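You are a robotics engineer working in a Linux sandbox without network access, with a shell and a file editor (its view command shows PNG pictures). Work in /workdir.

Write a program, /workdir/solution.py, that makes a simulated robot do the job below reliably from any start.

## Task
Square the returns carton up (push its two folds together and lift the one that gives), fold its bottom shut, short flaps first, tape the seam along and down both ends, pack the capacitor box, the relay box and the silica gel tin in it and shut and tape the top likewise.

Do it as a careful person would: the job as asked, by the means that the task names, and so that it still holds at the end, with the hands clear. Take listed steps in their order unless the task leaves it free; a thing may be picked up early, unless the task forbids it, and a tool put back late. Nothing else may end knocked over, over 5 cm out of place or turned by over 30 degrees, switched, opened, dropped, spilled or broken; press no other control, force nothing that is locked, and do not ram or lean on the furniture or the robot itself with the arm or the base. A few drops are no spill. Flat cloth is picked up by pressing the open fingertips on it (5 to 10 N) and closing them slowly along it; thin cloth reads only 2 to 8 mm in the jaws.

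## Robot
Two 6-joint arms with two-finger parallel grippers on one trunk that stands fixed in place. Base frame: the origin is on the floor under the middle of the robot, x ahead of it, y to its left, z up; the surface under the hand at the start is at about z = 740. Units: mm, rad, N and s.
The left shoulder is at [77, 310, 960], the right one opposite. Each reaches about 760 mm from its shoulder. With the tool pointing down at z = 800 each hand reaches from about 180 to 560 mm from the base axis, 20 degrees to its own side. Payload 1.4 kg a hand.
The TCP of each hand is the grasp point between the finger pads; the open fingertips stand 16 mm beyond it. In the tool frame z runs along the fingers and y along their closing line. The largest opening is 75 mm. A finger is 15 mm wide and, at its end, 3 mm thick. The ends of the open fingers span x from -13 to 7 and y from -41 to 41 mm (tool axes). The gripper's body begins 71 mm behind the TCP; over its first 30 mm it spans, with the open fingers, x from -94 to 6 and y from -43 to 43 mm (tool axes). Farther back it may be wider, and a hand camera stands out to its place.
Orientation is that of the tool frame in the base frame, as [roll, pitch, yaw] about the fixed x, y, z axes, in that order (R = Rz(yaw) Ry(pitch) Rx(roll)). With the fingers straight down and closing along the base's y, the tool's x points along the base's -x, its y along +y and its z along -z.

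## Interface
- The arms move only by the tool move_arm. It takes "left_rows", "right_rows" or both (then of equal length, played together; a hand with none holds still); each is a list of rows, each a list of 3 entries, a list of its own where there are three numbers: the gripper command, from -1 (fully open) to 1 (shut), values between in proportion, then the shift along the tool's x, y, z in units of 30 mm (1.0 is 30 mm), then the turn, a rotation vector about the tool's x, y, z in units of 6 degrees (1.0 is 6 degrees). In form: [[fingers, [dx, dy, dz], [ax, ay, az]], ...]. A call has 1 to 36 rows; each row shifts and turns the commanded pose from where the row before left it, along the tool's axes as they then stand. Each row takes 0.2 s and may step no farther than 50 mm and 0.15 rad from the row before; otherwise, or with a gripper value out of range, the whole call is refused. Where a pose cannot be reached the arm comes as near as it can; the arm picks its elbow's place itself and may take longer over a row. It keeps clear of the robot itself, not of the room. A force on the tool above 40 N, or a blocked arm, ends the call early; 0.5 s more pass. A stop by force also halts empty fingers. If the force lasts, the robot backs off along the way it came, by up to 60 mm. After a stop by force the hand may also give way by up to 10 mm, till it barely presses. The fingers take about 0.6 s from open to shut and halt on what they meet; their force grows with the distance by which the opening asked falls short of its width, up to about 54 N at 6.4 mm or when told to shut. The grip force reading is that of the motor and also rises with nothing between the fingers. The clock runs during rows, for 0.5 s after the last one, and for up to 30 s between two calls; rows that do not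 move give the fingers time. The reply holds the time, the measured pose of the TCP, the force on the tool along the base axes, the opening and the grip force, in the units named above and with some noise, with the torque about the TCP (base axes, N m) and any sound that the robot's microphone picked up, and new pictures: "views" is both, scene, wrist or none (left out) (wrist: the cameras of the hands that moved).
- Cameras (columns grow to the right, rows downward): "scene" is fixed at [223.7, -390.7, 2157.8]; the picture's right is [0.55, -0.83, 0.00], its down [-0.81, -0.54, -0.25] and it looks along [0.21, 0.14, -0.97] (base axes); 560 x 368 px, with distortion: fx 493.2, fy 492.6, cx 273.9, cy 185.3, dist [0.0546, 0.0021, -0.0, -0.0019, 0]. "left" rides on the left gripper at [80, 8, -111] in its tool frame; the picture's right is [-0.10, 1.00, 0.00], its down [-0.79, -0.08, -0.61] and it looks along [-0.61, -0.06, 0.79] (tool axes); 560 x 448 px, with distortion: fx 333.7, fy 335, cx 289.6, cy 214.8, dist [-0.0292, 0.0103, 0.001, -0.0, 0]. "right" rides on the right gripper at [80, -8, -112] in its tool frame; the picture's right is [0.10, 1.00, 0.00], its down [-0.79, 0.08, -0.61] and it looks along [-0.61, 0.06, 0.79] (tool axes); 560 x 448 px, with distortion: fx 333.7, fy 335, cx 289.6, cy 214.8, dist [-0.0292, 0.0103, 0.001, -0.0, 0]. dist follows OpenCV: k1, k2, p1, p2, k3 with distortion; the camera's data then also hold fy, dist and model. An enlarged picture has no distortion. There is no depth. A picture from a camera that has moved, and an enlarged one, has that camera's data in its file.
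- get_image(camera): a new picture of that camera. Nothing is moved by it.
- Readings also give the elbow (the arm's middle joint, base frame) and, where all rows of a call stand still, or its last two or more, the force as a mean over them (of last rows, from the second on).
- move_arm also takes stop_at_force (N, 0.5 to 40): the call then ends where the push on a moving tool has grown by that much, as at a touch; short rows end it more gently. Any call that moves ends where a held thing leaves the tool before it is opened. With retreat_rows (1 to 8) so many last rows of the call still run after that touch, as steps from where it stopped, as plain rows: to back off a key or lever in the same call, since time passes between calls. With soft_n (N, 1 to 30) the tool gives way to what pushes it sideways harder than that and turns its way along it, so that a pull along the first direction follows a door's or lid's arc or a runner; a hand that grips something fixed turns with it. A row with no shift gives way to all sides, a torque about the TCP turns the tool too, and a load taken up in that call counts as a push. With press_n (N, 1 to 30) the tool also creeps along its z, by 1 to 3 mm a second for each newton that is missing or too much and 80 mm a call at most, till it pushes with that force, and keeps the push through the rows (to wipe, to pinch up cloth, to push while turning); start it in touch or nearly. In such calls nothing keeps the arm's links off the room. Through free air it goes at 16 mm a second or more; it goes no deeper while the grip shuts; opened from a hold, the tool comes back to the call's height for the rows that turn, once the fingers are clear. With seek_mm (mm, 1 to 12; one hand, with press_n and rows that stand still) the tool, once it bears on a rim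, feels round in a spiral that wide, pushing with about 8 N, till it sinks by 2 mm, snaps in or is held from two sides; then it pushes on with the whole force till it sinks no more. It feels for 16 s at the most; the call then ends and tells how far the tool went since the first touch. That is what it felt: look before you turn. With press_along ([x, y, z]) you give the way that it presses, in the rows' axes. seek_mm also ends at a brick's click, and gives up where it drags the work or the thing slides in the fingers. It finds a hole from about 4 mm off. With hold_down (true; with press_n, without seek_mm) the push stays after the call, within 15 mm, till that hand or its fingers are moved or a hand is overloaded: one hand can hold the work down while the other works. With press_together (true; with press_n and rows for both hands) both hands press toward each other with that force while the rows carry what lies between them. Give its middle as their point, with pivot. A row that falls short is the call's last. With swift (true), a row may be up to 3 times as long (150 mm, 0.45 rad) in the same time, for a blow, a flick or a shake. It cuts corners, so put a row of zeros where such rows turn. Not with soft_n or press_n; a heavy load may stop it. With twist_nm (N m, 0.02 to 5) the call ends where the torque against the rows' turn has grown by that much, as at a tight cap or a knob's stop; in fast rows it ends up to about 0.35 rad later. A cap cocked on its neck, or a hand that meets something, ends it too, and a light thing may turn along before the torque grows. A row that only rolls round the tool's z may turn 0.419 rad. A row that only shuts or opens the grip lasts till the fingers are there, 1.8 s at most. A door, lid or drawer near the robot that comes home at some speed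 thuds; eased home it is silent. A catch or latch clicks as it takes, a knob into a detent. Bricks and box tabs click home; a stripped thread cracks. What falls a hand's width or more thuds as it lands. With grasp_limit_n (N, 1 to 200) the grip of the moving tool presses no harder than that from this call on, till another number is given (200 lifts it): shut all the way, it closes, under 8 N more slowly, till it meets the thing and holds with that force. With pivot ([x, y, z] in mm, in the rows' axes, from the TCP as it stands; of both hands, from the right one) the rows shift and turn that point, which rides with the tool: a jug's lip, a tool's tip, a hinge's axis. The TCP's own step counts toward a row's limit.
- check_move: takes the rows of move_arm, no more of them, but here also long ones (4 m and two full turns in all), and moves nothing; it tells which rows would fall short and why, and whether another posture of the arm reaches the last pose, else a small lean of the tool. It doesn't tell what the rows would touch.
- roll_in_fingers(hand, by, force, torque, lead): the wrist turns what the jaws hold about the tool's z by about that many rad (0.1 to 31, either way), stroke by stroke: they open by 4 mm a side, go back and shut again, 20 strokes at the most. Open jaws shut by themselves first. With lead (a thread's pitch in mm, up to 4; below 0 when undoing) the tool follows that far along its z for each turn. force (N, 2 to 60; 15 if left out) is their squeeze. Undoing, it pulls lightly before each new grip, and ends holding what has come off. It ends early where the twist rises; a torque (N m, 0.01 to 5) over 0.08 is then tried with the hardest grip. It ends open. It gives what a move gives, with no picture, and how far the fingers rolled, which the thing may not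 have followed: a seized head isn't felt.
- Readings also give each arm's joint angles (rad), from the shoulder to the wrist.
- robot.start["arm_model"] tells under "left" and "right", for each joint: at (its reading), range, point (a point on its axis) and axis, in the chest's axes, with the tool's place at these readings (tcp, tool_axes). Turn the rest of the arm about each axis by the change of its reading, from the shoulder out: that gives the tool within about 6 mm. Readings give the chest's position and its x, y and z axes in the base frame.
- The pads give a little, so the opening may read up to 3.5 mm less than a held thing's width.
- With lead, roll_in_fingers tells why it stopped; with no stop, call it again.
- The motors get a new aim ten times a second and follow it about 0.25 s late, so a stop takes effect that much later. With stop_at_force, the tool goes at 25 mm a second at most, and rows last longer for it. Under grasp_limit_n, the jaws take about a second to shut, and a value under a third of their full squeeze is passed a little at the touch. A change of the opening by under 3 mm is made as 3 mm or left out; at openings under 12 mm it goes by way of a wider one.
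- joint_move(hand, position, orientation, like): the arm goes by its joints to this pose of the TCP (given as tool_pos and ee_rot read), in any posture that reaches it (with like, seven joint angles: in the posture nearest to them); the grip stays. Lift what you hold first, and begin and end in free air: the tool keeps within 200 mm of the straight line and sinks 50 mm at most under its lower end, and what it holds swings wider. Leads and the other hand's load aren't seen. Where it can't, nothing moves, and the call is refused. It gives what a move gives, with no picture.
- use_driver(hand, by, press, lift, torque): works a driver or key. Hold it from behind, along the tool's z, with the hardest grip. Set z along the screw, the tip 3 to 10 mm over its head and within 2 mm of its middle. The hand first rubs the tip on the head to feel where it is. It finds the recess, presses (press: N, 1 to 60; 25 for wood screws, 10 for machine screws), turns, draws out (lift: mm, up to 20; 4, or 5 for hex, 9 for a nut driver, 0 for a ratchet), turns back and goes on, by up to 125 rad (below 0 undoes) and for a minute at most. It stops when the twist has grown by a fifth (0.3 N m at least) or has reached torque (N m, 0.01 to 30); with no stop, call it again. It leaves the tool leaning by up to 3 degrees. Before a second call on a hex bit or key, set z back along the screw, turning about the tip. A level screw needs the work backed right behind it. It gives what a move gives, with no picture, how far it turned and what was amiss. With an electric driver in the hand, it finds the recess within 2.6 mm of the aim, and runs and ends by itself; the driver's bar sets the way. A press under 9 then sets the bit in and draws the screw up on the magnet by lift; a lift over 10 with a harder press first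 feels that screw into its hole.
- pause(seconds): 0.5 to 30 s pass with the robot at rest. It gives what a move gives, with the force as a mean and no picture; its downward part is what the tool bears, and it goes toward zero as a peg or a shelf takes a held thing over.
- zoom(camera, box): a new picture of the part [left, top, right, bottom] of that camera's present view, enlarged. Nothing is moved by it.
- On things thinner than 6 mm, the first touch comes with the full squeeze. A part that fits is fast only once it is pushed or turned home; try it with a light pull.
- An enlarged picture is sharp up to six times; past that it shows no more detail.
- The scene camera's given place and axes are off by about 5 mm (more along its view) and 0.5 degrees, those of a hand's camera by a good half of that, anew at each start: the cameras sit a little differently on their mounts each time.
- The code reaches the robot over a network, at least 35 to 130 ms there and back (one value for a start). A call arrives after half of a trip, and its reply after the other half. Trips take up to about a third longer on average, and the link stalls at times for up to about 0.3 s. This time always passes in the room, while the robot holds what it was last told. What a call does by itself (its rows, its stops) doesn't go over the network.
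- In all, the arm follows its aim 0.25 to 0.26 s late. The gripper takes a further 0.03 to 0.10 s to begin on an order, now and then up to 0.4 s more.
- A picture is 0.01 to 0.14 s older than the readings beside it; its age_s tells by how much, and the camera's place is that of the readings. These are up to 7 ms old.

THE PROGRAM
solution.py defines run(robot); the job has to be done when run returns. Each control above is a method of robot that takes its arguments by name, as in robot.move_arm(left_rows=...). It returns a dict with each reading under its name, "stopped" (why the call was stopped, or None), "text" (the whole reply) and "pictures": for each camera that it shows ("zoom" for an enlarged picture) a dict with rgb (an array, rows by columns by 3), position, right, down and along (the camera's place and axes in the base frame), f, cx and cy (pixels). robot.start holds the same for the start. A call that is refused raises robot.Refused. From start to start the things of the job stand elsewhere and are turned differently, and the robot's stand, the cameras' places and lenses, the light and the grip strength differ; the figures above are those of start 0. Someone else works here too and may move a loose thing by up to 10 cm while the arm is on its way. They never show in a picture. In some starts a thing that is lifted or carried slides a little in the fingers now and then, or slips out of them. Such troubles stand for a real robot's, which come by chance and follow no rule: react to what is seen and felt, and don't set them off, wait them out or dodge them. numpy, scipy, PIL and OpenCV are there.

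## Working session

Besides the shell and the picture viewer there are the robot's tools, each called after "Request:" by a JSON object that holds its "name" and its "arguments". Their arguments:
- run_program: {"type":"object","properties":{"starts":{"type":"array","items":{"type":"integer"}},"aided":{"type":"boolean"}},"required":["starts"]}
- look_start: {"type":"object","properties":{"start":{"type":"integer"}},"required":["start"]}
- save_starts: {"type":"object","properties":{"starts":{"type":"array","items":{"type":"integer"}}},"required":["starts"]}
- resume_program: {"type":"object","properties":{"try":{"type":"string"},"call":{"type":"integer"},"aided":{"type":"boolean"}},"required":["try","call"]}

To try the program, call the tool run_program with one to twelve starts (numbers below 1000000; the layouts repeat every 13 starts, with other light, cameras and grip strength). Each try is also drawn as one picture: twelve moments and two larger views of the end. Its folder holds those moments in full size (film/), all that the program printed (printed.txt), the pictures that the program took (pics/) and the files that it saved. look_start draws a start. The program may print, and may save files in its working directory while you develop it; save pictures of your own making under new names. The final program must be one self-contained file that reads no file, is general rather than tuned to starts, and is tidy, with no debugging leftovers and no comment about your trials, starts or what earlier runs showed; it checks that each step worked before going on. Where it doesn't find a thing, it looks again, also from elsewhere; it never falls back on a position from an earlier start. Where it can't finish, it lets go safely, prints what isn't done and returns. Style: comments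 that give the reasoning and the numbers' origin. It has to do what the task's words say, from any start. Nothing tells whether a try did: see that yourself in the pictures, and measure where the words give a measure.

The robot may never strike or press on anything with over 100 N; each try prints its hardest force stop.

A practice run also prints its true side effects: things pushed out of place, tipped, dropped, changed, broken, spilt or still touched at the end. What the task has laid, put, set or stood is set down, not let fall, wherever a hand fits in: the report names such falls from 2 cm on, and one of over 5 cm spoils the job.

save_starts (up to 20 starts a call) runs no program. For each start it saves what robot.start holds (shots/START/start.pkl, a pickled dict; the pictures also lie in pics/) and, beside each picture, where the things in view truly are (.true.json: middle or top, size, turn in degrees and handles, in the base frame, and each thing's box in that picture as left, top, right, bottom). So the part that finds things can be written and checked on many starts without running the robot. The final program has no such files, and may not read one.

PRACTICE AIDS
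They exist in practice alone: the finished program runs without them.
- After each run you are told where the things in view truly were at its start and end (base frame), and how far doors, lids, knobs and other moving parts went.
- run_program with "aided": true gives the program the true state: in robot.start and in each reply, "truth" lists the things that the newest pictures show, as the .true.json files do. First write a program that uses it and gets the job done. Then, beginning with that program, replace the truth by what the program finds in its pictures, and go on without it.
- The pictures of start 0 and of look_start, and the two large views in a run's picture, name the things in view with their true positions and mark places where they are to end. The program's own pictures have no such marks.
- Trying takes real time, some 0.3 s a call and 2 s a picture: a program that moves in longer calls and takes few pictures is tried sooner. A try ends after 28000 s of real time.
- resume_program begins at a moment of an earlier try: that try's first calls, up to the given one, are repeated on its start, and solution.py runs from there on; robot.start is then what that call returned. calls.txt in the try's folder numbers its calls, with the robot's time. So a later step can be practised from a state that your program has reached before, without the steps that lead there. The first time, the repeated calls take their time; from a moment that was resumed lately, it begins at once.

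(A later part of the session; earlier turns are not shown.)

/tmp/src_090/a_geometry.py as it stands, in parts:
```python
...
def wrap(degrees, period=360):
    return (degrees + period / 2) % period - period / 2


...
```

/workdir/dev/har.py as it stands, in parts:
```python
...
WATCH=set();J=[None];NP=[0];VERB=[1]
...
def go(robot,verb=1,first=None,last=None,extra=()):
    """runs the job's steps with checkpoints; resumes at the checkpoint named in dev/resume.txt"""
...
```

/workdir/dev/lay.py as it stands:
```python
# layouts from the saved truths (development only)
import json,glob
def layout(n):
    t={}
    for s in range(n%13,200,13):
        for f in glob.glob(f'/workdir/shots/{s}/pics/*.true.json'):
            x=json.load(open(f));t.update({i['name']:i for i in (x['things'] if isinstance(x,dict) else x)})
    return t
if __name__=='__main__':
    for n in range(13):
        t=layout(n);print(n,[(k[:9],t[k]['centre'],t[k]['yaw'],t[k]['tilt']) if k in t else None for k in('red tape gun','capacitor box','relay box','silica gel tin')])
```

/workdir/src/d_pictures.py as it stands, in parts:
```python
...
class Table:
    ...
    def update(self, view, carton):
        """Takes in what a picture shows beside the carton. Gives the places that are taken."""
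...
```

```bash
cd /workdir; cat src/c_things.py src/f_job.py
```

```text
# ----------------------------------------------------------------------------- the things
NEAR, RIGHT, FAR, LEFT = range(4)  # the carton's sides, as seen from the robot at a yaw of 0
OPEN, SHUT = (0, 0, 0, 0), (90, 90, 90, 90)
CIRCLE = turn(Z, np.arange(32) * np.pi / 16) @ X


def frame_of(y, z):
    return np.c_[np.cross(y, z), y, z]


def corners(centre, half, R):
    return centre + (np.array(list(itertools.product((-1, 1), repeat=3))) * half) @ R.T


class Carton:
    """The carton, resting on the table with the middle of its walls over (x, y). Its creases
    are 240 and 170 mm apart, its walls 100 mm high, its flaps 85 mm long, its board 4 mm thick.
    At a yaw of 0 its long walls run from left to right (u). pitch: 0 lying with the end to be
    worked on toward the robot, 90 with that end up. skew: the angle between its walls, 2 when
    flat. flaps, under: how far the flaps of that end and of the other one are folded in."""

    def __init__(self, x, y, yaw, pitch=90.0, skew=90.0, flaps=OPEN, under=OPEN):
        skew = min(max(skew, 2), 178)
        self.state = dict(x=x, y=y, yaw=yaw, pitch=pitch, skew=skew, flaps=flaps, under=under)
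        self.__dict__.update(self.state)
        self.u = turn(Z, yaw * DEG) @ -Y
        self.v = np.cross(Z, self.u)
        self.frame = np.c_[self.u, self.v, Z]
        self.axes = turn(self.u, -pitch * DEG) @ np.c_[self.u, Z, -self.v]
        long, short = 120 * self.u, 85 * self.axes @ vec(np.cos(skew * DEG), np.sin(skew * DEG), 0)
        self.creases = np.array([-long - short, long - short, long + short, short - long])
        self.middle = vec(x, y, 0)
        self.middle[2] = TABLE_Z - self.outline()[..., 2].min()

    def but(self, **changes):
        return Carton(**{**self.state, **changes})

    def moved(self, **by):
        return self.but(**{name: self.state[name] + change for name, change in by.items()})

    def off(self, other):
        """How far it is from another pose, with a degree of yaw counted as 4 mm."""
        return np.linalg.norm([self.x - other.x, self.y - other.y, 4 * wrap(self.yaw - other.yaw)])

    def way_to(self, goal, count):
        by = {name: goal.state[name] - self.state[name] for name in ("x", "y", "yaw", "skew")}
        return [self.moved(**{name: t * change for name, change in by.items()}) for t in np.linspace(0, 1, count)]

    def at(self, u, v, height):
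        return vec(self.x, self.y, TABLE_Z + height) + u * self.u + v * self.v

    def flap(self, side, angle=None, end=1):
        """The middle of a flap's hinge, half of that hinge as a vector, the direction from the
        hinge to the flap's free edge, and the normal in which the flap moves as it folds in."""
        a, b = self.creases[side], self.creases[(side + 1) % 4]
        angle = ((self.flaps if end > 0 else self.under)[side] if angle is None else angle) * DEG
        up, inward = end * self.axes[:, 2], np.cross(self.axes[:, 2], unit(b - a))
        # The short flaps hinge one thickness lower, so as to lie under the long ones.
        hinge = self.middle + (a + b) / 2 + (47 if side % 2 else 51) * up - 2 * inward
        return (hinge, (b - a) / 2, np.cos(angle) * up + np.sin(angle) * inward,
                np.cos(angle) * inward - np.sin(angle) * up)

    def flap_box(self, side, end=1):
        hinge, half, out, normal = self.flap(side, end=end)
        return box(hinge + 42.5 * out, (2 * np.linalg.norm(half), 4, 85), frame_of(normal, out))

    def boxes(self, without=None):
        """Walls and flaps as boxes; `without` leaves out that side's flap of the working end."""
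        boxes = [self.flap_box(side, end) for side in range(4) for end in (1, -1) if (side, end) != (without, 1)]
        for side in range(4):
            hinge, half, up, inward = self.flap(side, 0)
            boxes.append(box(hinge - up * ((hinge - self.middle) @ up), (2 * np.linalg.norm(half) + 8, 4, 100), frame_of(inward, up)))
        return boxes

    def outline(self):
        return np.array([corners(*b) for b in self.boxes()])

    def well(self):
        """All that is not inside the open carton, up to the height of its flaps."""
        height = self.top() + 83
        return [box(self.at(218 * u, 183 * v, height / 2), (600 - 400 * abs(u), 600 - 400 * abs(v), height), self.frame)
                for u, v in ((1, 0), (-1, 0), (0, 1), (0, -1))]

    def rim(self):
        """Points all over its walls and flaps, some 30 mm apart."""
        flaps = [self.flap(side, end=end) for side in range(4) for end in (1, -1)]
        along = np.linspace(-1, 1, 8)[:, None]
        return np.vstack([hinge + along * half + reach * out for hinge, half, out, _ in flaps for reach in (-25, 0, 30, 60, 85)])

    def top(self):
        """The height of the long flaps' outer faces above the table, once they are shut."""
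        return self.middle[2] - TABLE_Z + 53

    def pinch(self, side, along, slant, flip, askew=0.0, back=0.0):
        """The pose of jaws that hold a flap 64 mm from its hinge and `along` from its middle.
        The fingers point at the hinge, turned by `slant` within the flap's plane and by `askew`
        out of it. `back` draws them off the flap: over its free edge, or over its side if they lie along it."""
        hinge, half, out, _ = self.flap(side)
        aim, normal = self.flap(side, self.flaps[side] + askew)[2:]
        sideways = unit(half) * np.sin(slant * DEG)
        z = sideways - aim * np.cos(slant * DEG)
        away = out - 0.6 * sideways if abs(slant) < 70 else -z
        return hinge + 64 * out + along * unit(half) + back * away, frame_of(flip * normal, z)

    def bent(self, side, angle):
        return self.but(flaps=tuple(angle if i == side else a for i, a in enumerate(self.flaps)))


class Good:
    """One of the things to be packed, by the middle of its top face and its yaw."""
    SIZES = {"capacitor box": vec(110, 54, 42), "relay box": vec(100, 48, 36), "silica gel tin": vec(52, 52, 47)}

    def __init__(self, name, top, yaw):
        self.name, self.top, self.yaw, self.size = name, top, yaw, self.SIZES[name]
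        self.round = self.size[0] == self.size[1]

    def moved(self, x=0.0, y=0.0, yaw=0.0):
        return Good(self.name, self.top + vec(x, y, 0), self.yaw + yaw)

    def boxes(self):
        return [box(self.top - Z * self.size[2] / 2, self.size, turn(Z, self.yaw * DEG))]

    def pose(self, hold, up=0.0):
        """The hand's pose for a hold (heading, lean, side), with the fingertips 24 mm below the top."""
        heading, lean, side = hold
        return self.top + (up - 8) * Z, down(self.yaw + heading, lean, side)

    def balls(self, hold):
        """The good in the tool's frame, once it is held."""
        middles = np.outer((-1, 0, 1), X) * (self.size[0] - self.size[1]) / 2 + (8 - self.size[2] / 2) * Z
        return np.c_[middles @ down(0, hold[1]), [30] * 3]

    def rim(self):
        """Points round the top face, from its middle, and their outward normals, side by side."""
        if self.round:
            return 25.6 * CIRCLE, CIRCLE
        axes, along = turn(Z, self.yaw * DEG), np.linspace(-0.85, 0.85, 8)[:, None]
        sides = [(X, Y), (Y, -X), (-X, -Y), (-Y, X)]
        points = np.vstack([(normal + along * way) * self.size / 2 for normal, way in sides])
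        return points @ axes.T, np.repeat([normal for normal, _ in sides], 8, 0) @ axes.T


class Gun:
    """The tape gun. In its own frame x runs from the handle to the head and z is up as it lies on its
    side plate; the sizes were measured in the pictures. Plate up (side = -1), it is its mirror image."""
    HUB, HANDLE, ROLLER = vec(33, 11, 27), vec(-90, -17, 0), vec(139, -49, 0)
    BALLS = vec([-138, -17, 0, 20], [-100, -17, 0, 20], [105, -30, 0, 28], [139, -49, 0, 26],
                *[[33 + 30 * x, 11 + 30 * y, 0, 29] for x, y, _ in CIRCLE[::4]])

    def __init__(self, x, y, yaw, side=1, up=0.0):
        self.x, self.y, self.yaw, self.side = x, y, yaw, side
        self.centre, self.axes = vec(x, y, TABLE_Z + 29 + up), turn(Z, yaw * DEG)

    def at(self, points):
        return self.centre + (points * vec(1, self.side, 1)) @ self.axes.T

    def moved(self, x=0.0, y=0.0, yaw=0.0, up=0.0):
        return Gun(self.x + x, self.y + y, self.yaw + yaw, self.side, up)

    def near(self, other, mm, degrees):
        return self.side == other.side and np.linalg.norm(other.centre - self.centre) < mm and abs(wrap(other.yaw - self.yaw)) < degrees

    def way_to(self, goal):
        return [self.moved(t * (goal.x - self.x), t * (goal.y - self.y), t * wrap(goal.yaw - self.yaw)) for t in np.linspace(0, 1, 7)]

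    def boxes(self):
        parts = ((33, 11, 0), (108, 108, 58)), ((120, -35, 0), (65, 55, 58)), (self.HANDLE, (130, 21, 29))
        return [box(self.at(middle), size, self.axes) for middle, size in parts]

    def outline(self):
        """Its red parts: the hub of the roll, most of which the plate may cover, and the handle."""
        hub = self.HUB + 36 * CIRCLE
        return [self.at(hub if self.side > 0 else hub[hub[:, 1] > 24]), corners(*self.boxes()[2])]

    def pose(self, grasp, up=0.0):
        return self.at(grasp.at) + up * Z, self.axes @ grasp.axes


class Grasp:
    """The hand on the gun's handle, in the gun's frame. The fingers are tilted toward the head,
    and to the side; facing is 1 with the hand's camera toward the head, and -1 the other way round."""

    def __init__(self, tilt, facing, side=0.0, along=-62):
        self.at = vec(along, -17, -2)
        self.axes = turn(X, -side * DEG) @ frame_of(-facing * Y, turn(Y, -tilt * DEG) @ -Z)

    def in_tool(self, points):
        return (points - self.at) @ self.axes

    def balls(self):
        return np.c_[self.in_tool(Gun.BALLS[:, :3]), Gun.BALLS[:, 3]]


# ----------------------------------------------------------------------------- the job
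# Places (x, y, yaw) where both hands reach all round the carton, for folding and packing and for
# taping. The best comes first; the others lie ever farther to the right, away from the goods.
FOLD_SPOTS = np.linspace((450, -190, 5), (420, -265, -1), 16)
TAPE_SPOTS = np.linspace((450, -180, 39), (385, -245, 39), 14)
# The wrist can only hold the gun upright if it has taken it with the camera toward the head,
# and for that the gun has to lie like this.
GUN_READY, TAPING = Gun(430, -530, 50), Grasp(15, 1)
# Where the arm reaches all the way as it turns the gun over, end over end.
FLIP_FROM, FLIP_TO = Gun(425, -555, 108, -1), Gun(440, -490, -35)


class Bench:
    """What is known about the things on the table, and the ways to look at and shift the carton."""

    def __init__(self, robot):
        self.arms = Arms(robot)
        self.eyes = Eyes(self.arms)
        self.carton = self.table = self.gun = self.gun_home = None
        self.goods = {}  # those still on the table, by name; None for one that has not been found
        self.held = {}  # hand: the thing as it lay when it was picked up, and the hand's hold on it
        self.trial = 0  # how often the present step has failed

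    @staticmethod
    def expect(condition, trouble):
        if not condition:
            raise Trouble(trouble)

    def others(self):
        """All that stands on the table besides the carton, as boxes."""
        things = [thing for thing in (self.gun, *self.goods.values()) if thing]
        held = [thing for thing, _ in self.held.values()]
        return self.table.tall + [b for thing in things if thing not in held for b in thing.boxes()]

    def boxes(self):
        return self.others() + self.carton.boxes()

    def gap(self, points):
        """How far places on the table are from all else that is on it."""
        level = points * vec(1, 1, 0) + (TABLE_Z + 20) * Z
        return np.minimum(self.table.gap(points), box_gaps((level, 0), self.others()))

    def survey(self):
        arms, eyes = self.arms, self.eyes
        unknown = [box((500, 0, TABLE_Z), (600, 1600, 160)), box((850, -100, 880), (400, 800, 280))]
        eyes.make_way(grid(np.arange(260, 720, 50), np.arange(-720, 350, 50)), unknown)
        eyes.cast = colour_cast(eyes.view())
        view = eyes.view()
        self.carton, misfit = eyes.flat()
        if misfit > 0.15:
            raise Trouble("there is no flat carton in sight")
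        self.table = Table(view, self.carton)
        for name in ("relay box", "capacitor box", "silica gel tin"):
            self.goods[name] = self.spot_good(view, name)
        eyes.line_up(self.free_spot(Carton(0, 0, 0)).at(0, 0, 0), self.boxes())
        x, y, _ = eyes.shift
        view.position += eyes.shift
        self.carton = self.carton.moved(x=x, y=y)
        self.goods = {name: good and good.moved(x=x, y=y) for name, good in self.goods.items()}
        self.table = Table(view, self.carton)
        self.find_gun()

    def spot_good(self, view, name):
        floor = box((self.table.near - 200, 0, TABLE_Z + 45), (400, 1600, 2))  # glare on it can pass for a white box
        return self.eyes.good(view, name, self.boxes() + [floor])

    def find_gun(self):
        """The scene camera may not take in the gun's corner of the table, so the right hand looks: first
        where the gun was, then farther out, where it may have fallen. Any glimpse of it is followed up."""
        places = (500, -560), (680, -560), (720, -400), (450, -690), (370, -520), (780, -680), (650, -200)
        spots = ([self.gun.centre] if self.gun else []) + [vec(x, y, TABLE_Z) for x, y in places]
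        boxes = self.boxes() + [box((600, -600, TABLE_Z), (700, 500, 130))]

        def glimpses():
            for spot in spots:
                yield spot
                if spot is spots[1]:
                    gun, misfit = match_gun(self.eyes.view())
                    yield from [gun.centre] * int(misfit < 1)

        for spot in glimpses():
            for _ in range(3):
                view = self.eyes.peer("right", spot, Z, boxes, 250)
                gun, misfit = match_gun(view)
                if misfit < 0.4 and np.linalg.norm(gun.centre - spot) < 130 and all(view.sees(part).mean() > 0.45 for part in gun.outline()):
                    self.gun = gun
                    return
                if misfit > 1:
                    break
                spot = gun.centre
        raise Trouble("the tape gun is not to be found")

    def look(self, *other_states, **steps):
        """Finds the carton again, with the hands out of the way."""
        self.eyes.make_way(self.carton.outline(), self.boxes())
        carton, misfit, view = self.eyes.carton([self.carton, *other_states], self.others(), **steps)
        if misfit > 0.3:
            raise Trouble("the carton is not in the shape that it should have")
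        self.carton = carton
        self.table.update(view, carton)
        return view

    def still_there(self, within=12):
        """Whether the carton is where it was, as far as the arms let it be seen."""
        view = self.eyes.about(self.carton, 45, self.others())
        seen, misfit = fit_outline(view, board_mask(view), self.carton, dict(x=6, y=6))
        return np.linalg.norm(seen.middle - self.carton.middle) < within and misfit < 0.5

    def placed(self, carton, spots):
        """This carton at each of the spots, and well on the table."""
        return [carton.but(x=max(x, self.table.near + 110), y=y, yaw=yaw) for x, y, yaw in spots]

    def free_spot(self, carton, spots=FOLD_SPOTS, enough=20):
        return max(self.placed(carton, spots), key=lambda carton: min(self.gap(carton.rim()).min(), enough))

    @staticmethod
    def touches(carton):
        """Where fingertips may press the carton to shift it, in its own frame: (place, push,
        orientations of the hand), and the pairs of these that go together."""
        leans = list(itertools.product((0, -22, 22), (0, -25, 25)))
        if carton.skew < 35:  # anywhere on top of the flat carton, but well apart
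            R = np.array([turn(X, a * DEG) @ turn(Y, b * DEG) @ down(heading) for a, b in leans for heading in range(0, 360, 45)])
            touches = [(vec(u, v, 10), -Z, R) for u in range(-160, 161, 80) for v in (-100, 0, 100)]
            return touches, [(i, j) for i, j in itertools.permutations(range(len(touches)), 2)
                             if np.linalg.norm(touches[i][0] - touches[j][0]) > 150]
        touches, half = [], vec(124, 89 if carton.pitch else 52, 0)
        for axis, along, sign in itertools.product((X, Y) if carton.pitch else (X,), (0, -0.4, 0.4, -0.75, 0.75), (-1, 1)):
            inward = sign * axis
            # The fingers slant in toward the wall, so that only a tip touches it.
            slant, lean, heading = vec(*itertools.product((24, 38, 52), (0, -22, 22, -45, 45), range(0, 360, 30))).T
            R = turn(np.cross(inward, Z), slant * DEG) @ turn(inward, lean * DEG) @ down(heading)
            touches.append((half * (along * (X + Y - axis) - inward) + (carton.middle[2] - TABLE_Z + 15) * Z, inward, R))
        return touches, [(i, i ^ 1) for i in range(len(touches))]

    def shove_grips(self, way, tried):
        """The two touches that take the carton as far along a way as the arms can go, as
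        {hand: (place, push, orientation)}, and that part of the way. Places that were tried in
        vain count for less."""
        arms, (touches, pairs) = self.arms, self.touches(way[0])
        stages = [(c, out, self.others() + c.boxes()) for c, out in ((way[0], 22), *((c, 0) for c in way))]

        def reach(hand, where, push, R):
            room, score = np.full(len(R), 16.0), np.zeros(len(R))
            for done, (c, out, boxes) in enumerate(stages):
                on = room > 4
                tool = c.frame @ R[on]
                p = c.at(*(where - out * push)) + 8 * Z - tool @ FINGERTIP
                room[on] = np.minimum(room[on], arms.room(hand, p, tool, boxes, 1))
                score = np.where(room > 4, done + room / 20, score)
            # The flat side of a finger holds better on the board than its narrow edge does.
            pick = np.argmax(score - 0.5 * np.abs(R[:, :, 0] @ push) * (score > 0))
            return score[pick], (where, push, R[pick])

        plans, best = [], {hand: [reach(hand, *touch) for touch in touches] for hand in HANDS}
        for i, j in pairs:
            (a, left), (b, right) = best["left"][i], best["right"][j]
            vain = sum(np.allclose(left[0], where) for where in tried)
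            off_middle = np.linalg.norm((left[0] + right[0])[:2]) / 2
            plans.append((min(a, b) * 0.4 ** vain - off_middle / 400, dict(left=left, right=right), way[:int(min(a, b))]))
        for _, grips, part in sorted(plans, key=lambda plan: -plan[0]):
            if len(part) > 1 and ball_gap(*(
                    arms.balls(h, inverse(h, *stack(tip(h, c.frame @ R, c.at(*where)) for c in part))[0], 1)
                    for h, (where, _, R) in grips.items())).min() > 25:
                return grips, part
        return None, []

    def plan_shove(self, goal, tried):
        """Goes straight for the goal; where that gets nowhere, only slides or only turns."""
        now = self.carton
        for slide, spin in ((1, 1), (1, 0), (0, 1)):
            x, y, yaw = slide * (goal.x - now.x), slide * (goal.y - now.y), spin * wrap(goal.yaw - now.yaw)
            length = np.hypot(x, y) + 4 * abs(yaw)
            way = [now.moved(x=t * x, y=t * y, yaw=t * yaw) for t in np.linspace(0, 1, 2 + int(length / 35))]
            tightest = min(self.gap(now.rim()).min(), 0) - 8
            grips, way = self.shove_grips([*itertools.takewhile(lambda c: self.gap(c.rim()).min() > tightest, way)], tried)
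            if way and length > 8:
                return grips, way
        raise Trouble("the hands cannot get at the carton to shift it")

    def both_bear(self, pushes, least):
        """Whether both hands push in these directions, with so much between them. The joints'
        friction shifts a few newtons from one reading to the other."""
        forces = [-self.arms.force(hand) @ push for hand, push in pushes.items()]
        return MOCK or min(forces) > 1.5 and sum(forces) > least

    def slide(self, grips, way):
        """Takes the carton along a way with two fingertips, which press it with 7.5 N.
        They hold on the board better than the board does on the mat."""
        arms, start = self.arms, way[0]
        flat, extra = start.skew < 35, {hand: 0 * Z for hand in HANDS}

        def poses(c, out=0.0, force=0.0):
            return {h: tip(h, c.frame @ R, c.at(*(where - out * push)) + extra[h], force * c.frame @ push)
                    for h, (where, push, R) in grips.items()}

        arms.travel(poses(start, 22), self.boxes(), dict(left=1, right=1))
        if not self.still_there():
            return
        for hand in HANDS if flat else ():
            extra[hand] = (arms.land(hand) - start.at(*grips[hand][0])[2]) * Z
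        arms.move(poses(start, 0 if flat else 4), poses(start, force=7.5), step=6, settle=3)
        if self.both_bear({h: start.frame @ push for h, (_, push, _) in grips.items()}, 7):
            offsets = {h: arms.point(h) - start.at(*where) for h, (where, _, _) in grips.items()}
            for self.carton in (*way, way[-1]):
                across = self.carton.frame @ unit(grips["left"][0] - grips["right"][0])
                if not arms.move(poses(self.carton, force=7.5), step=10, swing=0.05):
                    break
                # The soft arms trail by a centimetre or two; that is made up for, but not against each other.
                short = {h: self.carton.at(*grips[h][0]) + offsets[h] - arms.point(h) for h in HANDS}
                for hand in HANDS:
                    change = short[hand] + across * (across @ (short[OTHER[hand]] - short[hand])) / 2
                    if flat:  # downward, a millimetre of the command makes about a newton
                        change[2] = arms.force(hand)[2] - 7.5
                    extra[hand] = np.clip(extra[hand] + 0.6 * change, -30, 30)
            arms.move(poses(self.carton, force=7.5), step=5)
        # The fingertips leave from where they are, so as not to take the carton along.
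        for hand, (where, push, _) in grips.items():
            extra[hand] = arms.point(hand) - self.carton.at(*where)
        arms.move(poses(self.carton, 8), poses(self.carton, 28), step=8)

    def shove(self, goal, will_do):
        """Slides the carton toward a goal, in as many goes as it takes until its place will do."""
        tried = []
        while not will_do(self.carton):
            if len(tried) > 5:
                raise Trouble("the carton could not be brought to where the hands can work on it")
            before = self.carton
            grips, way = self.plan_shove(goal, tried)
            self.slide(grips, way)
            self.look()
            if self.carton.off(way[-1]) > 0.6 * before.off(way[-1]):
                tried.append(grips["left"][0])

    def stands_at(self, carton, spots):
        """Whether the carton is at one of the spots, more exactly so after a failure."""
        return min(map(carton.off, self.placed(carton, spots))) < (20 if self.trial else 28)

    def bring(self, spots):
        self.shove(self.free_spot(self.carton, spots), lambda carton: self.stands_at(carton, spots))
```

```bash
cd /workdir; cat src/j_job.py; cat dev/har.py dev/exp.py
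```

```text
class Job(Folding, Taping, Packing):
    """The steps of the job, and what is done when one of them fails."""

    def steps(self):
        def shut(end):
            return [("fold the %s's short flaps" % end, self.fold_short_flaps),
                    ("fold the %s's far flap" % end, lambda: self.fold_long_flap(FAR)),
                    ("fold the %s's near flap" % end, lambda: self.fold_long_flap(NEAR)),
                    ("tape the %s" % end, self.tape)]

        return [("find the things", self.survey), ("open the carton", self.square_up), ("stand it up", self.stand_up),
                ("square it up", self.true_up), *shut("bottom"), ("turn it over", self.turn_over),
                *[("pack the " + name, lambda name=name: self.pack(name)) for name in Good.SIZES],
                *shut("top"), ("put the tape gun back", self.return_gun)]

    def back_off(self, hand):
        """Takes a hand straight away from whatever it is near, by the way that frees it best."""
        arms = self.arms
        p, R = arms.pose(hand)
        ways = [length * way for length in (0, 60, 120, 200) for way in (Z, -R[:, 2], unit(Z - R[:, 2]))]

        def worth(by):
            q, spare = inverse(hand, *stack((p + t * by, R) for t in (0.25, 0.5, 0.75, 1)))
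            gaps = arm_gaps(hand, arms.balls(hand, q), self.boxes()).min(-1)
            return min(gaps[-1], 25) + min(gaps.min(), 0) + 1000 * min(spare.min() - 0.02, 0) - 0.02 * np.linalg.norm(by)

        arms.move({hand: (p, R)}, step=10)
        arms.move({hand: (p + max(ways, key=worth), R)}, step=10, stop_at_force=15)

    def let_go(self):
        """Frees both hands. What they carry is set down where it was picked up."""
        arms = self.arms
        for hand in HANDS:
            if hand in self.held and arms.width(hand) < 10:
                del self.held[hand]
                arms.load[hand] = NOTHING
        for hand in sorted(HANDS, key=lambda hand: hand not in self.held):
            if hand not in self.held and arms.grip[hand] > 0 and arms.width(hand) > 1:
                arms.fingers({hand: max(0.6 - arms.width(hand) / 37.5, -1)})
            self.back_off(hand)
        for hand, (thing, hold) in list(self.held.items()):
            arms.travel({hand: thing.pose(hold, 40)}, self.boxes(), step=25)
            if isinstance(thing, Gun):
                self.put_gun(thing, hold)
            else:
                self.put_good(hand, thing, hold, [thing.pose(hold, 70)])

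    def recover(self):
        """Finds out anew where the carton and the gun are."""
        carton = self.carton
        if carton.flaps == carton.under == OPEN and carton.skew > 35:
            self.look(carton.but(pitch=0), carton.but(pitch=90), carton.but(pitch=0, skew=2), skew=8)
        elif carton.skew > 35 and SHUT not in (carton.flaps, carton.under):
            self.look(skew=5)
        else:
            self.look()
        self.find_gun()

    def attempt(self, name, step):
        for self.trial in range(5):
            try:
                if self.trial and self.gun:
                    self.let_go()
                    self.recover()
                step()
                return True
            except (Trouble, self.arms.robot.Refused) as trouble:
                print("Trying to %s: %s." % (name, trouble))
        return False

    def stand_back(self):
        if self.gun:
            self.let_go()
            self.eyes.make_way(self.carton.outline(), self.boxes())


def run(robot):
    job = Job(robot)
    steps = job.steps()
    undone = [name for name, _ in itertools.dropwhile(lambda step: job.attempt(*step), steps)]
    job.attempt("stand back", job.stand_back)
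    print("Not done: %s." % ", ".join(undone) if undone else "The carton is packed and taped.")
# development harness for the real program: logging, pictures, truth comparison, checkpoints
from dbg import *
import dbg,time,traceback
from lay import layout
class Counter:
    def __init__(s,robot,n=0):s.robot,s.n,s.start=robot,n,robot.start;s.Refused=getattr(robot,'Refused',RuntimeError)
    def __getattr__(s,k):
        f=getattr(s.robot,k)
        def g(**a):s.n+=1;return f(**a)
        return g
WATCH=set();J=[None];NP=[0];VERB=[1]
def pic(view,name,things=(),marks=()):
    im=view.rgb[:,:,::-1].copy()
    if view.hidden.any():
        m=view.hidden.astype(np.uint8);im[cv2.dilate(m,np.ones((3,3)))>m]=(255,255,0)
    for th in things:
        m=view.drawn(th.outline() if hasattr(th,'outline') else [th.top+th.rim()[0]]);im[cv2.dilate(m,np.ones((3,3)))>m]=(255,0,0)
    for p in marks:cv2.circle(im,np.int32(view.pixels(p)).tolist(),3,(0,0,255),-1)
    NP[0]+=1;f=f'v{NP[0]:03d}_{name}';cv2.imwrite(f+'.jpg',im);pickle.dump(view,open(f+'.pkl','wb'));return f
def desc(c):
    if isinstance(c,Carton):return f'C({c.x:.0f},{c.y:.0f},y{c.yaw:.0f},p{c.pitch:.0f},s{c.skew:.0f})'
    if isinstance(c,Gun):return f'G({c.x:.0f},{c.y:.0f},y{c.yaw:.0f})'
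    if isinstance(c,Good):return f'{c.name[:3]}({np.round(c.top).astype(int)},y{c.yaw:.0f})'
    return str(c)
def tstate(tag=''):
    a=J[0].arms
    if MOCK:return
    t=truth(a);o=[]
    for n,x in sorted(t.items()):
        if 'now' in x:
            if abs(x['now'])>=4 and n!='back wall' and not(n=='right wall' and 'left wall' in t):o.append(''.join(w[0] for w in n.replace('back','k').split()).upper()+f"={x['now']:.0f}")
        elif n=='carton':
            o.append(f"{np.array(x['centre']).astype(int)} y{x['yaw']+90:.0f} t{x['tilt']}")
            th=t['left wall']['now'] if 'left wall' in t else t['right wall']['now'] if 'right wall' in t else 180-t['back wall']['now'] if 'back wall' in t else 90
            u=turn(Z,x['yaw']*DEG)@X;v=np.cross(Z,u);c=vec(*x['centre'])
            if x['tilt']<20:o.append(f"mid={np.round(c+85*np.cos(th*DEG)*u)[:2]}")
            else:
                e=85*np.cos(th*DEG)*u+87*np.sin(th*DEG)*v;e2=85*np.cos(th*DEG)*u-87*np.sin(th*DEG)*v;m=J[0].carton.middle
                o.append(f"mid={np.round(min(c+e,c+e2,key=lambda p:np.linalg.norm((p-m)[:2])))[:2]}")
        elif n in Good.SIZES and (J[0].carton.under==SHUT or tag=='end'):o.append(f"{n[:3]}{np.array(x['centre']).astype(int)}y{x['yaw']:.0f}t{x['tilt']}")
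        elif 'tape' in n and 'gun' not in n:o.append(str(x))
        elif 'gun' in n and isinstance(J[0].held.get('right',[0])[0],Gun):o.append(f"gun{np.round((vec(*x['centre'])-J[0].carton.at(0,0,J[0].carton.top()))@J[0].carton.frame)} y{x['yaw']:.0f} t{x['tilt']}")
    if t:print('   T',tag,*o)
    return t
_fit=fit_outline;LAST=[None]
def fit2(view,mask,guess,steps):
    r=_fit(view,mask,guess,steps)
    if LAST[0] is not view:print('   fit',pic(view,'fit',[r[0]]),desc(r[0]),f'{r[1]:.3f}')
    LAST[0]=view;return r
dbg.fit_outline=fit2
_rim=match_rim
def rim2(view,guess,reach,*a,**k):
    r=_rim(view,guess,reach,*a,**k)
    if reach<200:print('   rim',pic(view,'rim',[r[0]]),desc(r[0]),f'{r[1]:.2f}')
    return r
dbg.match_rim=rim2
def traced(cls,name,after=None):
    f=getattr(cls,name)
    def g(s,*a,**k):
        r=f(s,*a,**k)
        if after:after(s,r,a)
        return r
    setattr(cls,name,g)
if MOCK:
    Eyes.carton=lambda s,g,o,**k:(g[0].but(skew=float(os.environ.get('SK',70))) if g[0].skew==70 else g[0],0.,None);dbg.flap_angle=lambda v,c,s:c.flaps[s];dbg.pitch_of=lambda v,c:c.pitch;dbg.seam_taped=lambda *a:True;dbg.tape_along=lambda *a:[1];_r2=rim2;dbg.match_rim=lambda v,g,reach,*a:(g,1.) if reach==45 else _r2(v,g,reach,*a);traced(Bench,'survey',lambda s,r,a:setattr(Table,'update',lambda *a:None));Bench.still_there=lambda s:True;Eyes.off_seam=lambda s,c,r:(c,0);Job.mind_gun=lambda s:0;Job.mind_flaps=lambda *s:0;Bench.find_gun=lambda s:setattr(s,'gun',s.gun or Gun(496,-468,-12));_f2=fit2;dbg.fit_outline=lambda v,m,g,st:(g,0.) if isinstance(g,Gun) else _f2(v,m,g,st)
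traced(Bench,'look',lambda s,r,a:(print(f'  look t={s.arms.reading["clock"]:.0f}',desc(s.carton)),tstate()))
traced(Bench,'plan_shove',lambda s,r,a:print('  shove',desc(a[0]),'->',desc(r[1][-1]),[(g[0].round(),g[2][:,2].round(1)) for g in r[0].values()]))
traced(Eyes,'line_up',lambda s,r,a:print('  lineup',r))
dbg.DEBUG=lambda v,*m:pic(v,'tip',marks=m)
dbg.PINCH=PINCH=[30]
def SNAP(j,cam='scene',things=(),marks=(),r=260):
    if MOCK:return
    v=j.eyes.around(j.carton.at(0,0,180),r) if cam=='scene' else j.eyes.from_hand(cam)
    v.hidden[:]=False;print('   snap',pic(v,cam,things,marks));return v
dbg.SNAP=SNAP
def _mv(s,r,a):
    if sys._getframe(2).f_code.co_name=="go":return
    if VERB[0]:one(s,f'  {sys._getframe(2).f_code.co_name}:{sys._getframe(2).f_lineno}'+('' if r in(True,None) else ' STOP'),list(a[0]) if isinstance(a[0],dict) else HANDS)
    if VERB[0]>1 or sys._getframe(2).f_code.co_name in WATCH:tstate()
traced(Arms,'land',lambda s,r,a:print('   land',a[0],round(r)))
for n in('move','fingers'):traced(Arms,n,_mv)
import gt,re;Gun.side=1
def _go(s,r,a):
    o='';A=s.arms
    if not MOCK and 'go' in WATCH:
        t=truth(A);g=[x for n,x in t.items() if 'gun' in n]
        if g and 'carton' in t:o=gt.line(g[0],t['carton'],{n:x['now'] for n,x in t.items() if 'now' in x},*A.pose('right'),s.carton.middle,s.carton.yaw,TAPING.axes,TAPING.at)
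    I=lambda v:str(np.round(v).astype(int).tolist()).replace(' ','')
    print('     @',I(a[-1][:3]),'sh',I(r),'F',I(A.force('right')@s.carton.frame+4.5*Z),'t',I(s.trim),'e',I(s.error),'rip',A.sounds.count('rip'),re.sub(r'\[ +','[',re.sub(' +',' ',o)))
traced(Strip,'go',_go)
def find_ck(st):
    best=None
    for f in glob.glob('/workdir/runs/*/ck_*.idx'):
        v=np.loadtxt(f);d=abs(v[0]-st['clock'])*.3+np.abs(v[1:]-np.r_[st['left_tool_pos'],st['right_tool_pos']]).max()
        if best is None or d<best[0]:best=d,f
    print('ck',best);return best[1][:-3]+'pkl'
def go(robot,verb=1,first=None,last=None,extra=()):
    """runs the job's steps with checkpoints; resumes at the checkpoint named in dev/resume.txt"""
    quiet();VERB[0]=verb;r=Counter(robot);k0=0
    if robot.start['clock']>1 or MOCK and os.environ.get('CK'):
        f=os.environ.get('CK') or find_ck(robot.start)
        job,r.n,k0,NP[0]=pickle.load(open(f,'rb'));job.arms.robot=r;print('resumed',f,robot.start['clock'],job.arms.reading['clock'])
        for k,v in dict(held={},trial=0,gun_home=None).items():job.__dict__.setdefault(k,v)
        job.arms.__dict__.setdefault('unsure',set());job.table.__dict__.setdefault('near',MAP[job.table.edge,0,0])
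        if MOCK:robot.r=dict(job.arms.reading);Table.update=lambda *a:None
    else:job=Job(r)
    J[0]=job;t0=time.time()
    for i,(name,f) in enumerate(job.steps()):
        if i<(k0 if first is None else first):continue
        if i:
            job.arms.robot=None;rd=job.arms.reading;job.arms.reading={k:v for k,v in rd.items() if k not in('pictures','truth')}
            pickle.dump((job,r.n,i,NP[0]),open(f'ck_{i}.pkl','wb'));job.arms.robot=r
            np.savetxt(f'ck_{i}.idx',np.r_[rd['clock'],rd['left_tool_pos'],rd['right_tool_pos']])
        if last is not None and i>last:break
        print(f'== {i} {name} call={r.n} t={job.arms.reading["clock"]:.0f} real={time.time()-t0:.0f} cpu={time.process_time():.0f}')
        try:ok=job.attempt(name,f)
        except Exception as e:
            print('FAILED',name,repr(e));traceback.print_exc(file=sys.stdout,limit=-3);ok=False
        if not ok:print('GAVE UP',name);tstate();job.attempt('stand back',job.stand_back);break
    else:job.stand_back();print('DONE')
    print('END t=%.0f'%job.arms.reading['clock']);tstate('end')
from har import *
def setup(robot,run,ck):
    quiet();job=pickle.load(open(f'/workdir/runs/{run}/ck_{ck}.pkl','rb'))[0];a=resumed(robot,run);a.robot=Counter(robot);job.arms=a;job.eyes.arms=a;J[0]=job
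    return job,a
def gunrel(a,tag=''):
    t=[x for n,x in truth(a).items() if 'gun' in n];p,R=a.pose('right');G=R@TAPING.axes.T
    print(tag,round(a.reading['clock'],1),p.round(),'gx',G[:,0].round(2),'w',a.width('right'),*[f"rel {((vec(*x['centre'])-p)@G).round()} at {np.round(x['centre'])} y{x['yaw']:.0f} t{x['tilt']}" for x in t])
```

View /tmp/a.png

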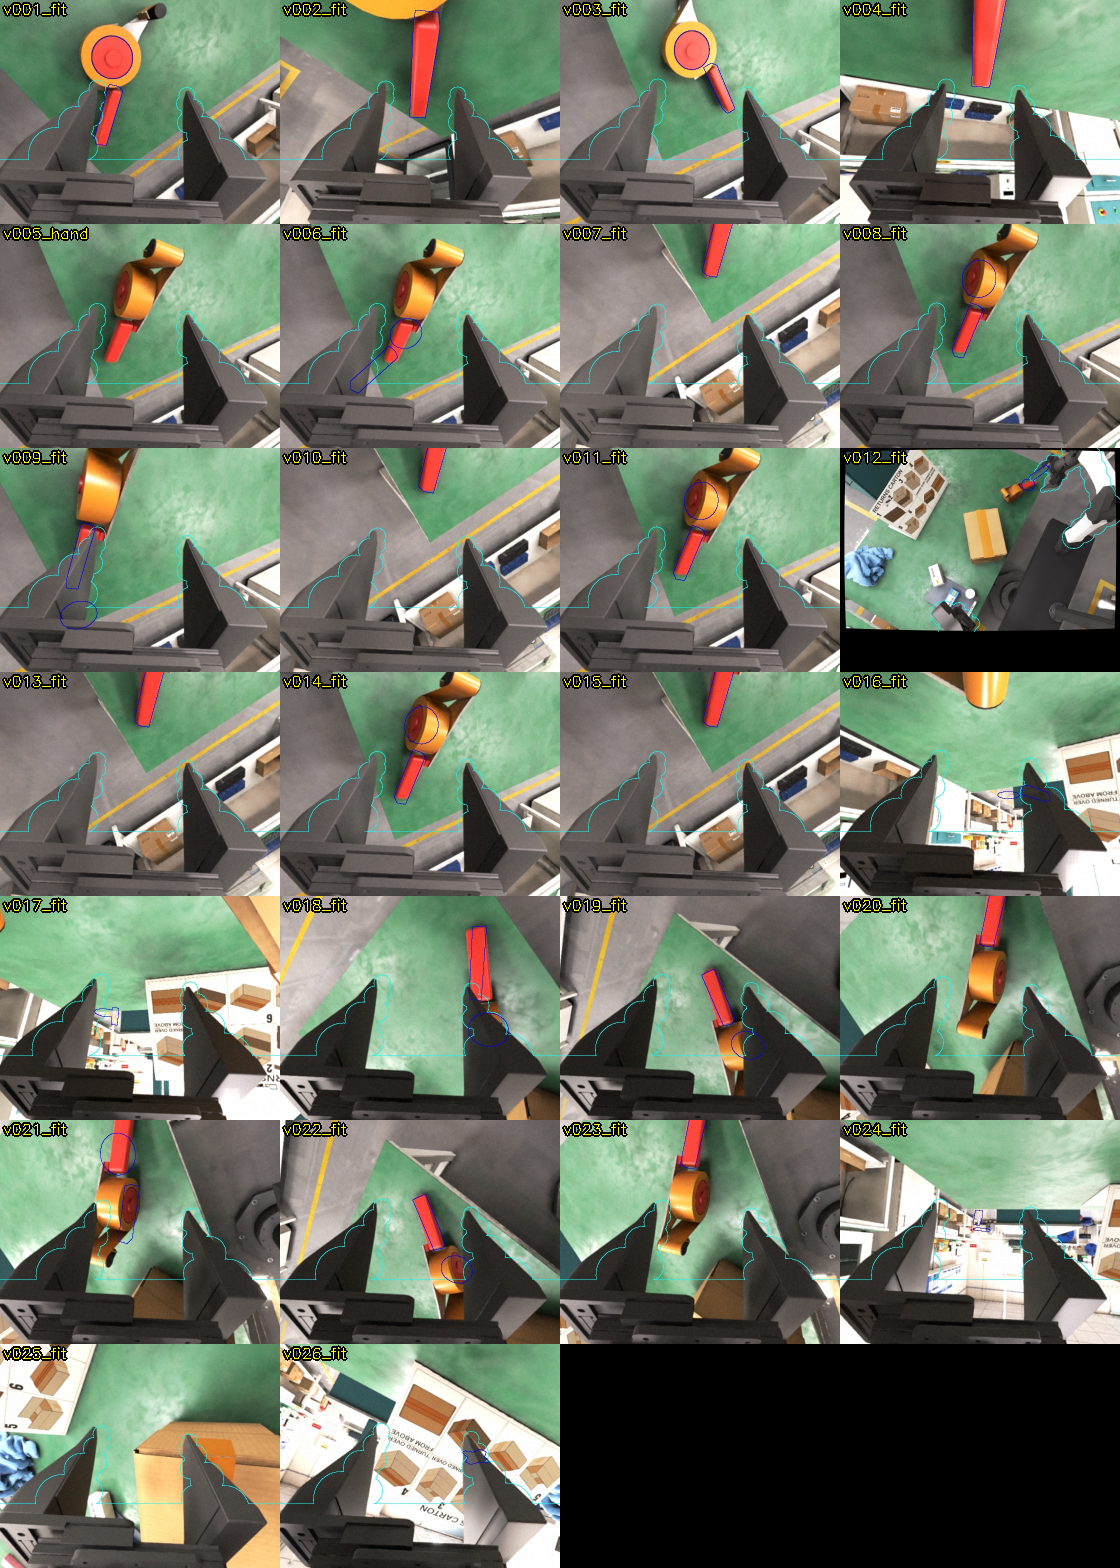

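```bash
cd /workdir; cp solution.py dev/flip_exp.py; cat > dev/wrap.sh <<'EOF'
#!/bin/bash
# dev/wrap.sh [go args]
cat > /workdir/solution.py <<EOT
import sys; sys.path.insert(0,'/workdir/dev')
from har import *
def run(robot):
    WATCH.update(['twist','flare','fold_short_flaps','bend','fold_long_flap','tape','tip_over','put_good','take_good','go']);go(robot,$1)
EOT
EOF
chmod +x dev/wrap.sh; dev/wrap.sh "last=7"; cat solution.py; cat dev/tp.sh dev/v.sh dev/ov.sh
```

```text
import sys; sys.path.insert(0,'/workdir/dev')
from har import *
def run(robot):
    WATCH.update(['twist','flare','fold_short_flaps','bend','fold_long_flap','tape','tip_over','put_good','take_good','go']);go(robot,last=7)
#!/bin/bash
# tp.sh RUN_start: taping log
grep -E "^== (7|15) |   @ |Trying|taped|heard: (snap|thud)|stopped" runs/$1/out.txt | awk '/^== /{on=1} on' | sed -E 's/^ +@ //; s/true-read/tr/; s/roller//; s/ r[0-9]$//' | cut -c1-150
#!/bin/bash
# v.sh RUN_startS FROMSTEP TOSTEP [exclude]: compact log
awk -v a=$2 -v b=$3 '/^== /{s=$2} s>=a&&s<=b' /workdir/runs/$1/out.txt | grep -vE "fit v|back_off|slide:|^ck |^resumed${4:+|$4}" | sed -E 's/np.float64//g; s/ +/ /g; s/\[ /[/g; s/\.( |\])/\1/g; s/array//g' | cut -c1-150
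#!/bin/bash
for d in runs/$1_start*; do echo "--- ${d#runs/} L$(( ${d##*start} % 13 ))"; grep -E '^==|Trying|FAILED|GAVE|DONE' $d/out.txt | awk '/^==/{s=$2;next} {print s": "$0}' | sed 's/Trying to [^:]*: //' | uniq -c | cut -c5-120; done
```

Request:
{"name": "resume_program", "arguments": {"try": "090_start106", "call": 155, "aided": true}}

```text
start 106: the program ran to its end; ended at 580 s after 133 calls; force stops 0; side effects: none; picture: runs/099_start106/film.png
truly, at the start (base frame, mm): returns carton middle [487.0, -145.0, 742.0], turned -102.0 degrees; capacitor box middle [422.0, 82.0, 767.0], turned -87.0 degrees; returns carton inside top [443.0, -137.0, 828.0], turned -102.0 degrees; relay box middle [549.0, 168.0, 766.0], turned -68.0 degrees; silica gel tin middle [411.0, 208.0, 770.0], turned -26.0 degrees; returns carton back bottom flap middle [361.0, -293.0, 752.0], turned to 0.0 degrees (shut 90.0, open 0.0); returns carton front bottom flap middle [395.0, -127.0, 742.0], turned to 0.0 degrees (shut 90.0, open 0.0); returns carton left bottom flap middle [406.0, -93.0, 749.0], turned to 0.0 degrees (shut 90.0, open 0.0); returns carton back wall middle [453.0, -312.0, 752.0], turned to 178.0 degrees (shut 90.0, open 0.0); returns carton left wall middle [494.0, -111.0, 749.0], turned to 2.0 degrees (shut 90.0, open 0.0); returns carton back top flap middle [545.0, -331.0, 752.0], turned to 0.0 degrees (shut 90.0, open 0.0); returns board middle [547.0, 168.0, 744.0], turned -68.0 degrees; returns carton front top flap middle [579.0, -164.0, 742.0], turned to 0.0 degrees (shut 90.0, open 0.0); returns carton left top flap middle [582.0, -129.0, 749.0], turned to 0.0 degrees (shut 90.0, open 0.0)
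truly, at the end (base frame, mm): returns carton middle [389.0, -224.0, 876.0], turned -51.0 degrees; capacitor box middle [422.0, 82.0, 767.0], turned -87.0 degrees; returns carton inside top [457.0, -169.0, 921.0], turned -51.0 degrees; relay box middle [549.0, 168.0, 766.0], turned -68.0 degrees; silica gel tin middle [411.0, 208.0, 770.0], turned -26.0 degrees; returns carton left wall middle [382.0, -76.0, 876.0], turned to 88.0 degrees (shut 90.0, open 0.0); returns carton right wall middle [536.0, -265.0, 876.0], turned to 88.0 degrees (shut 90.0, open 0.0); returns carton right bottom flap middle [509.0, -231.0, 923.0], turned to 90.0 degrees (shut 90.0, open 0.0); returns carton left top flap middle [382.0, -76.0, 787.0], turned to -0.0 degrees (shut 90.0, open 0.0); returns carton left bottom flap middle [408.0, -111.0, 923.0], turned to 90.0 degrees (shut 90.0, open 0.0); returns carton front bottom flap middle [423.0, -196.0, 927.0], turned to 90.2 degrees (shut 90.0, open 0.0); red tape gun middle [432.0, -540.0, 769.0], turned 48.0 degrees; returns carton right top flap middle [535.0, -265.0, 787.0], turned to -0.0 degrees (shut 90.0, open 0.0); returns carton back bottom flap middle [494.0, -146.0, 927.0], turned to 90.3 degrees (shut 90.0, open 0.0); returns carton front top flap middle [389.0, -224.0, 783.0], turned to -0.0 degrees (shut 90.0, open 0.0); returns carton back wall middle [527.0, -118.0, 876.0], turned to 92.0 degrees (shut 90.0, open 0.0)
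truly, parts that move: returns carton back bottom flap turns from 90 (shut) to 0 (open) degrees: 0 at the start, 0 to 90.3 on the way, 90.3 at the end; returns carton front bottom flap turns from 90 (shut) to 0 (open) degrees: 0 at the start, 0 to 90.3 on the way, 90.2 at the end; returns carton left bottom flap turns from 90 (shut) to 0 (open) degrees: 0 at the start, 0 to 90 on the way, 90 at the end; returns carton back wall turns from 90 (shut) to 0 (open) degrees: 178 at the start, 92 to 178 on the way, 92 at the end; returns carton left wall turns from 90 (shut) to 0 (open) degrees: 2 at the start, 2 to 88 on the way, 88 at the end; returns carton back top flap turns from 90 (shut) to 0 (open) degrees: 0 at the start, 0 to 3.8 on the way, 2.1 at the end; returns carton front top flap turns from 90 (shut) to 0 (open) degrees: 0 at the start, -1.4 to 1.3 on the way, -0 at the end; returns carton left top flap turns from 90 (shut) to 0 (open) degrees: 0 at the start, 0 to 0 on the way, -0 at the end
```

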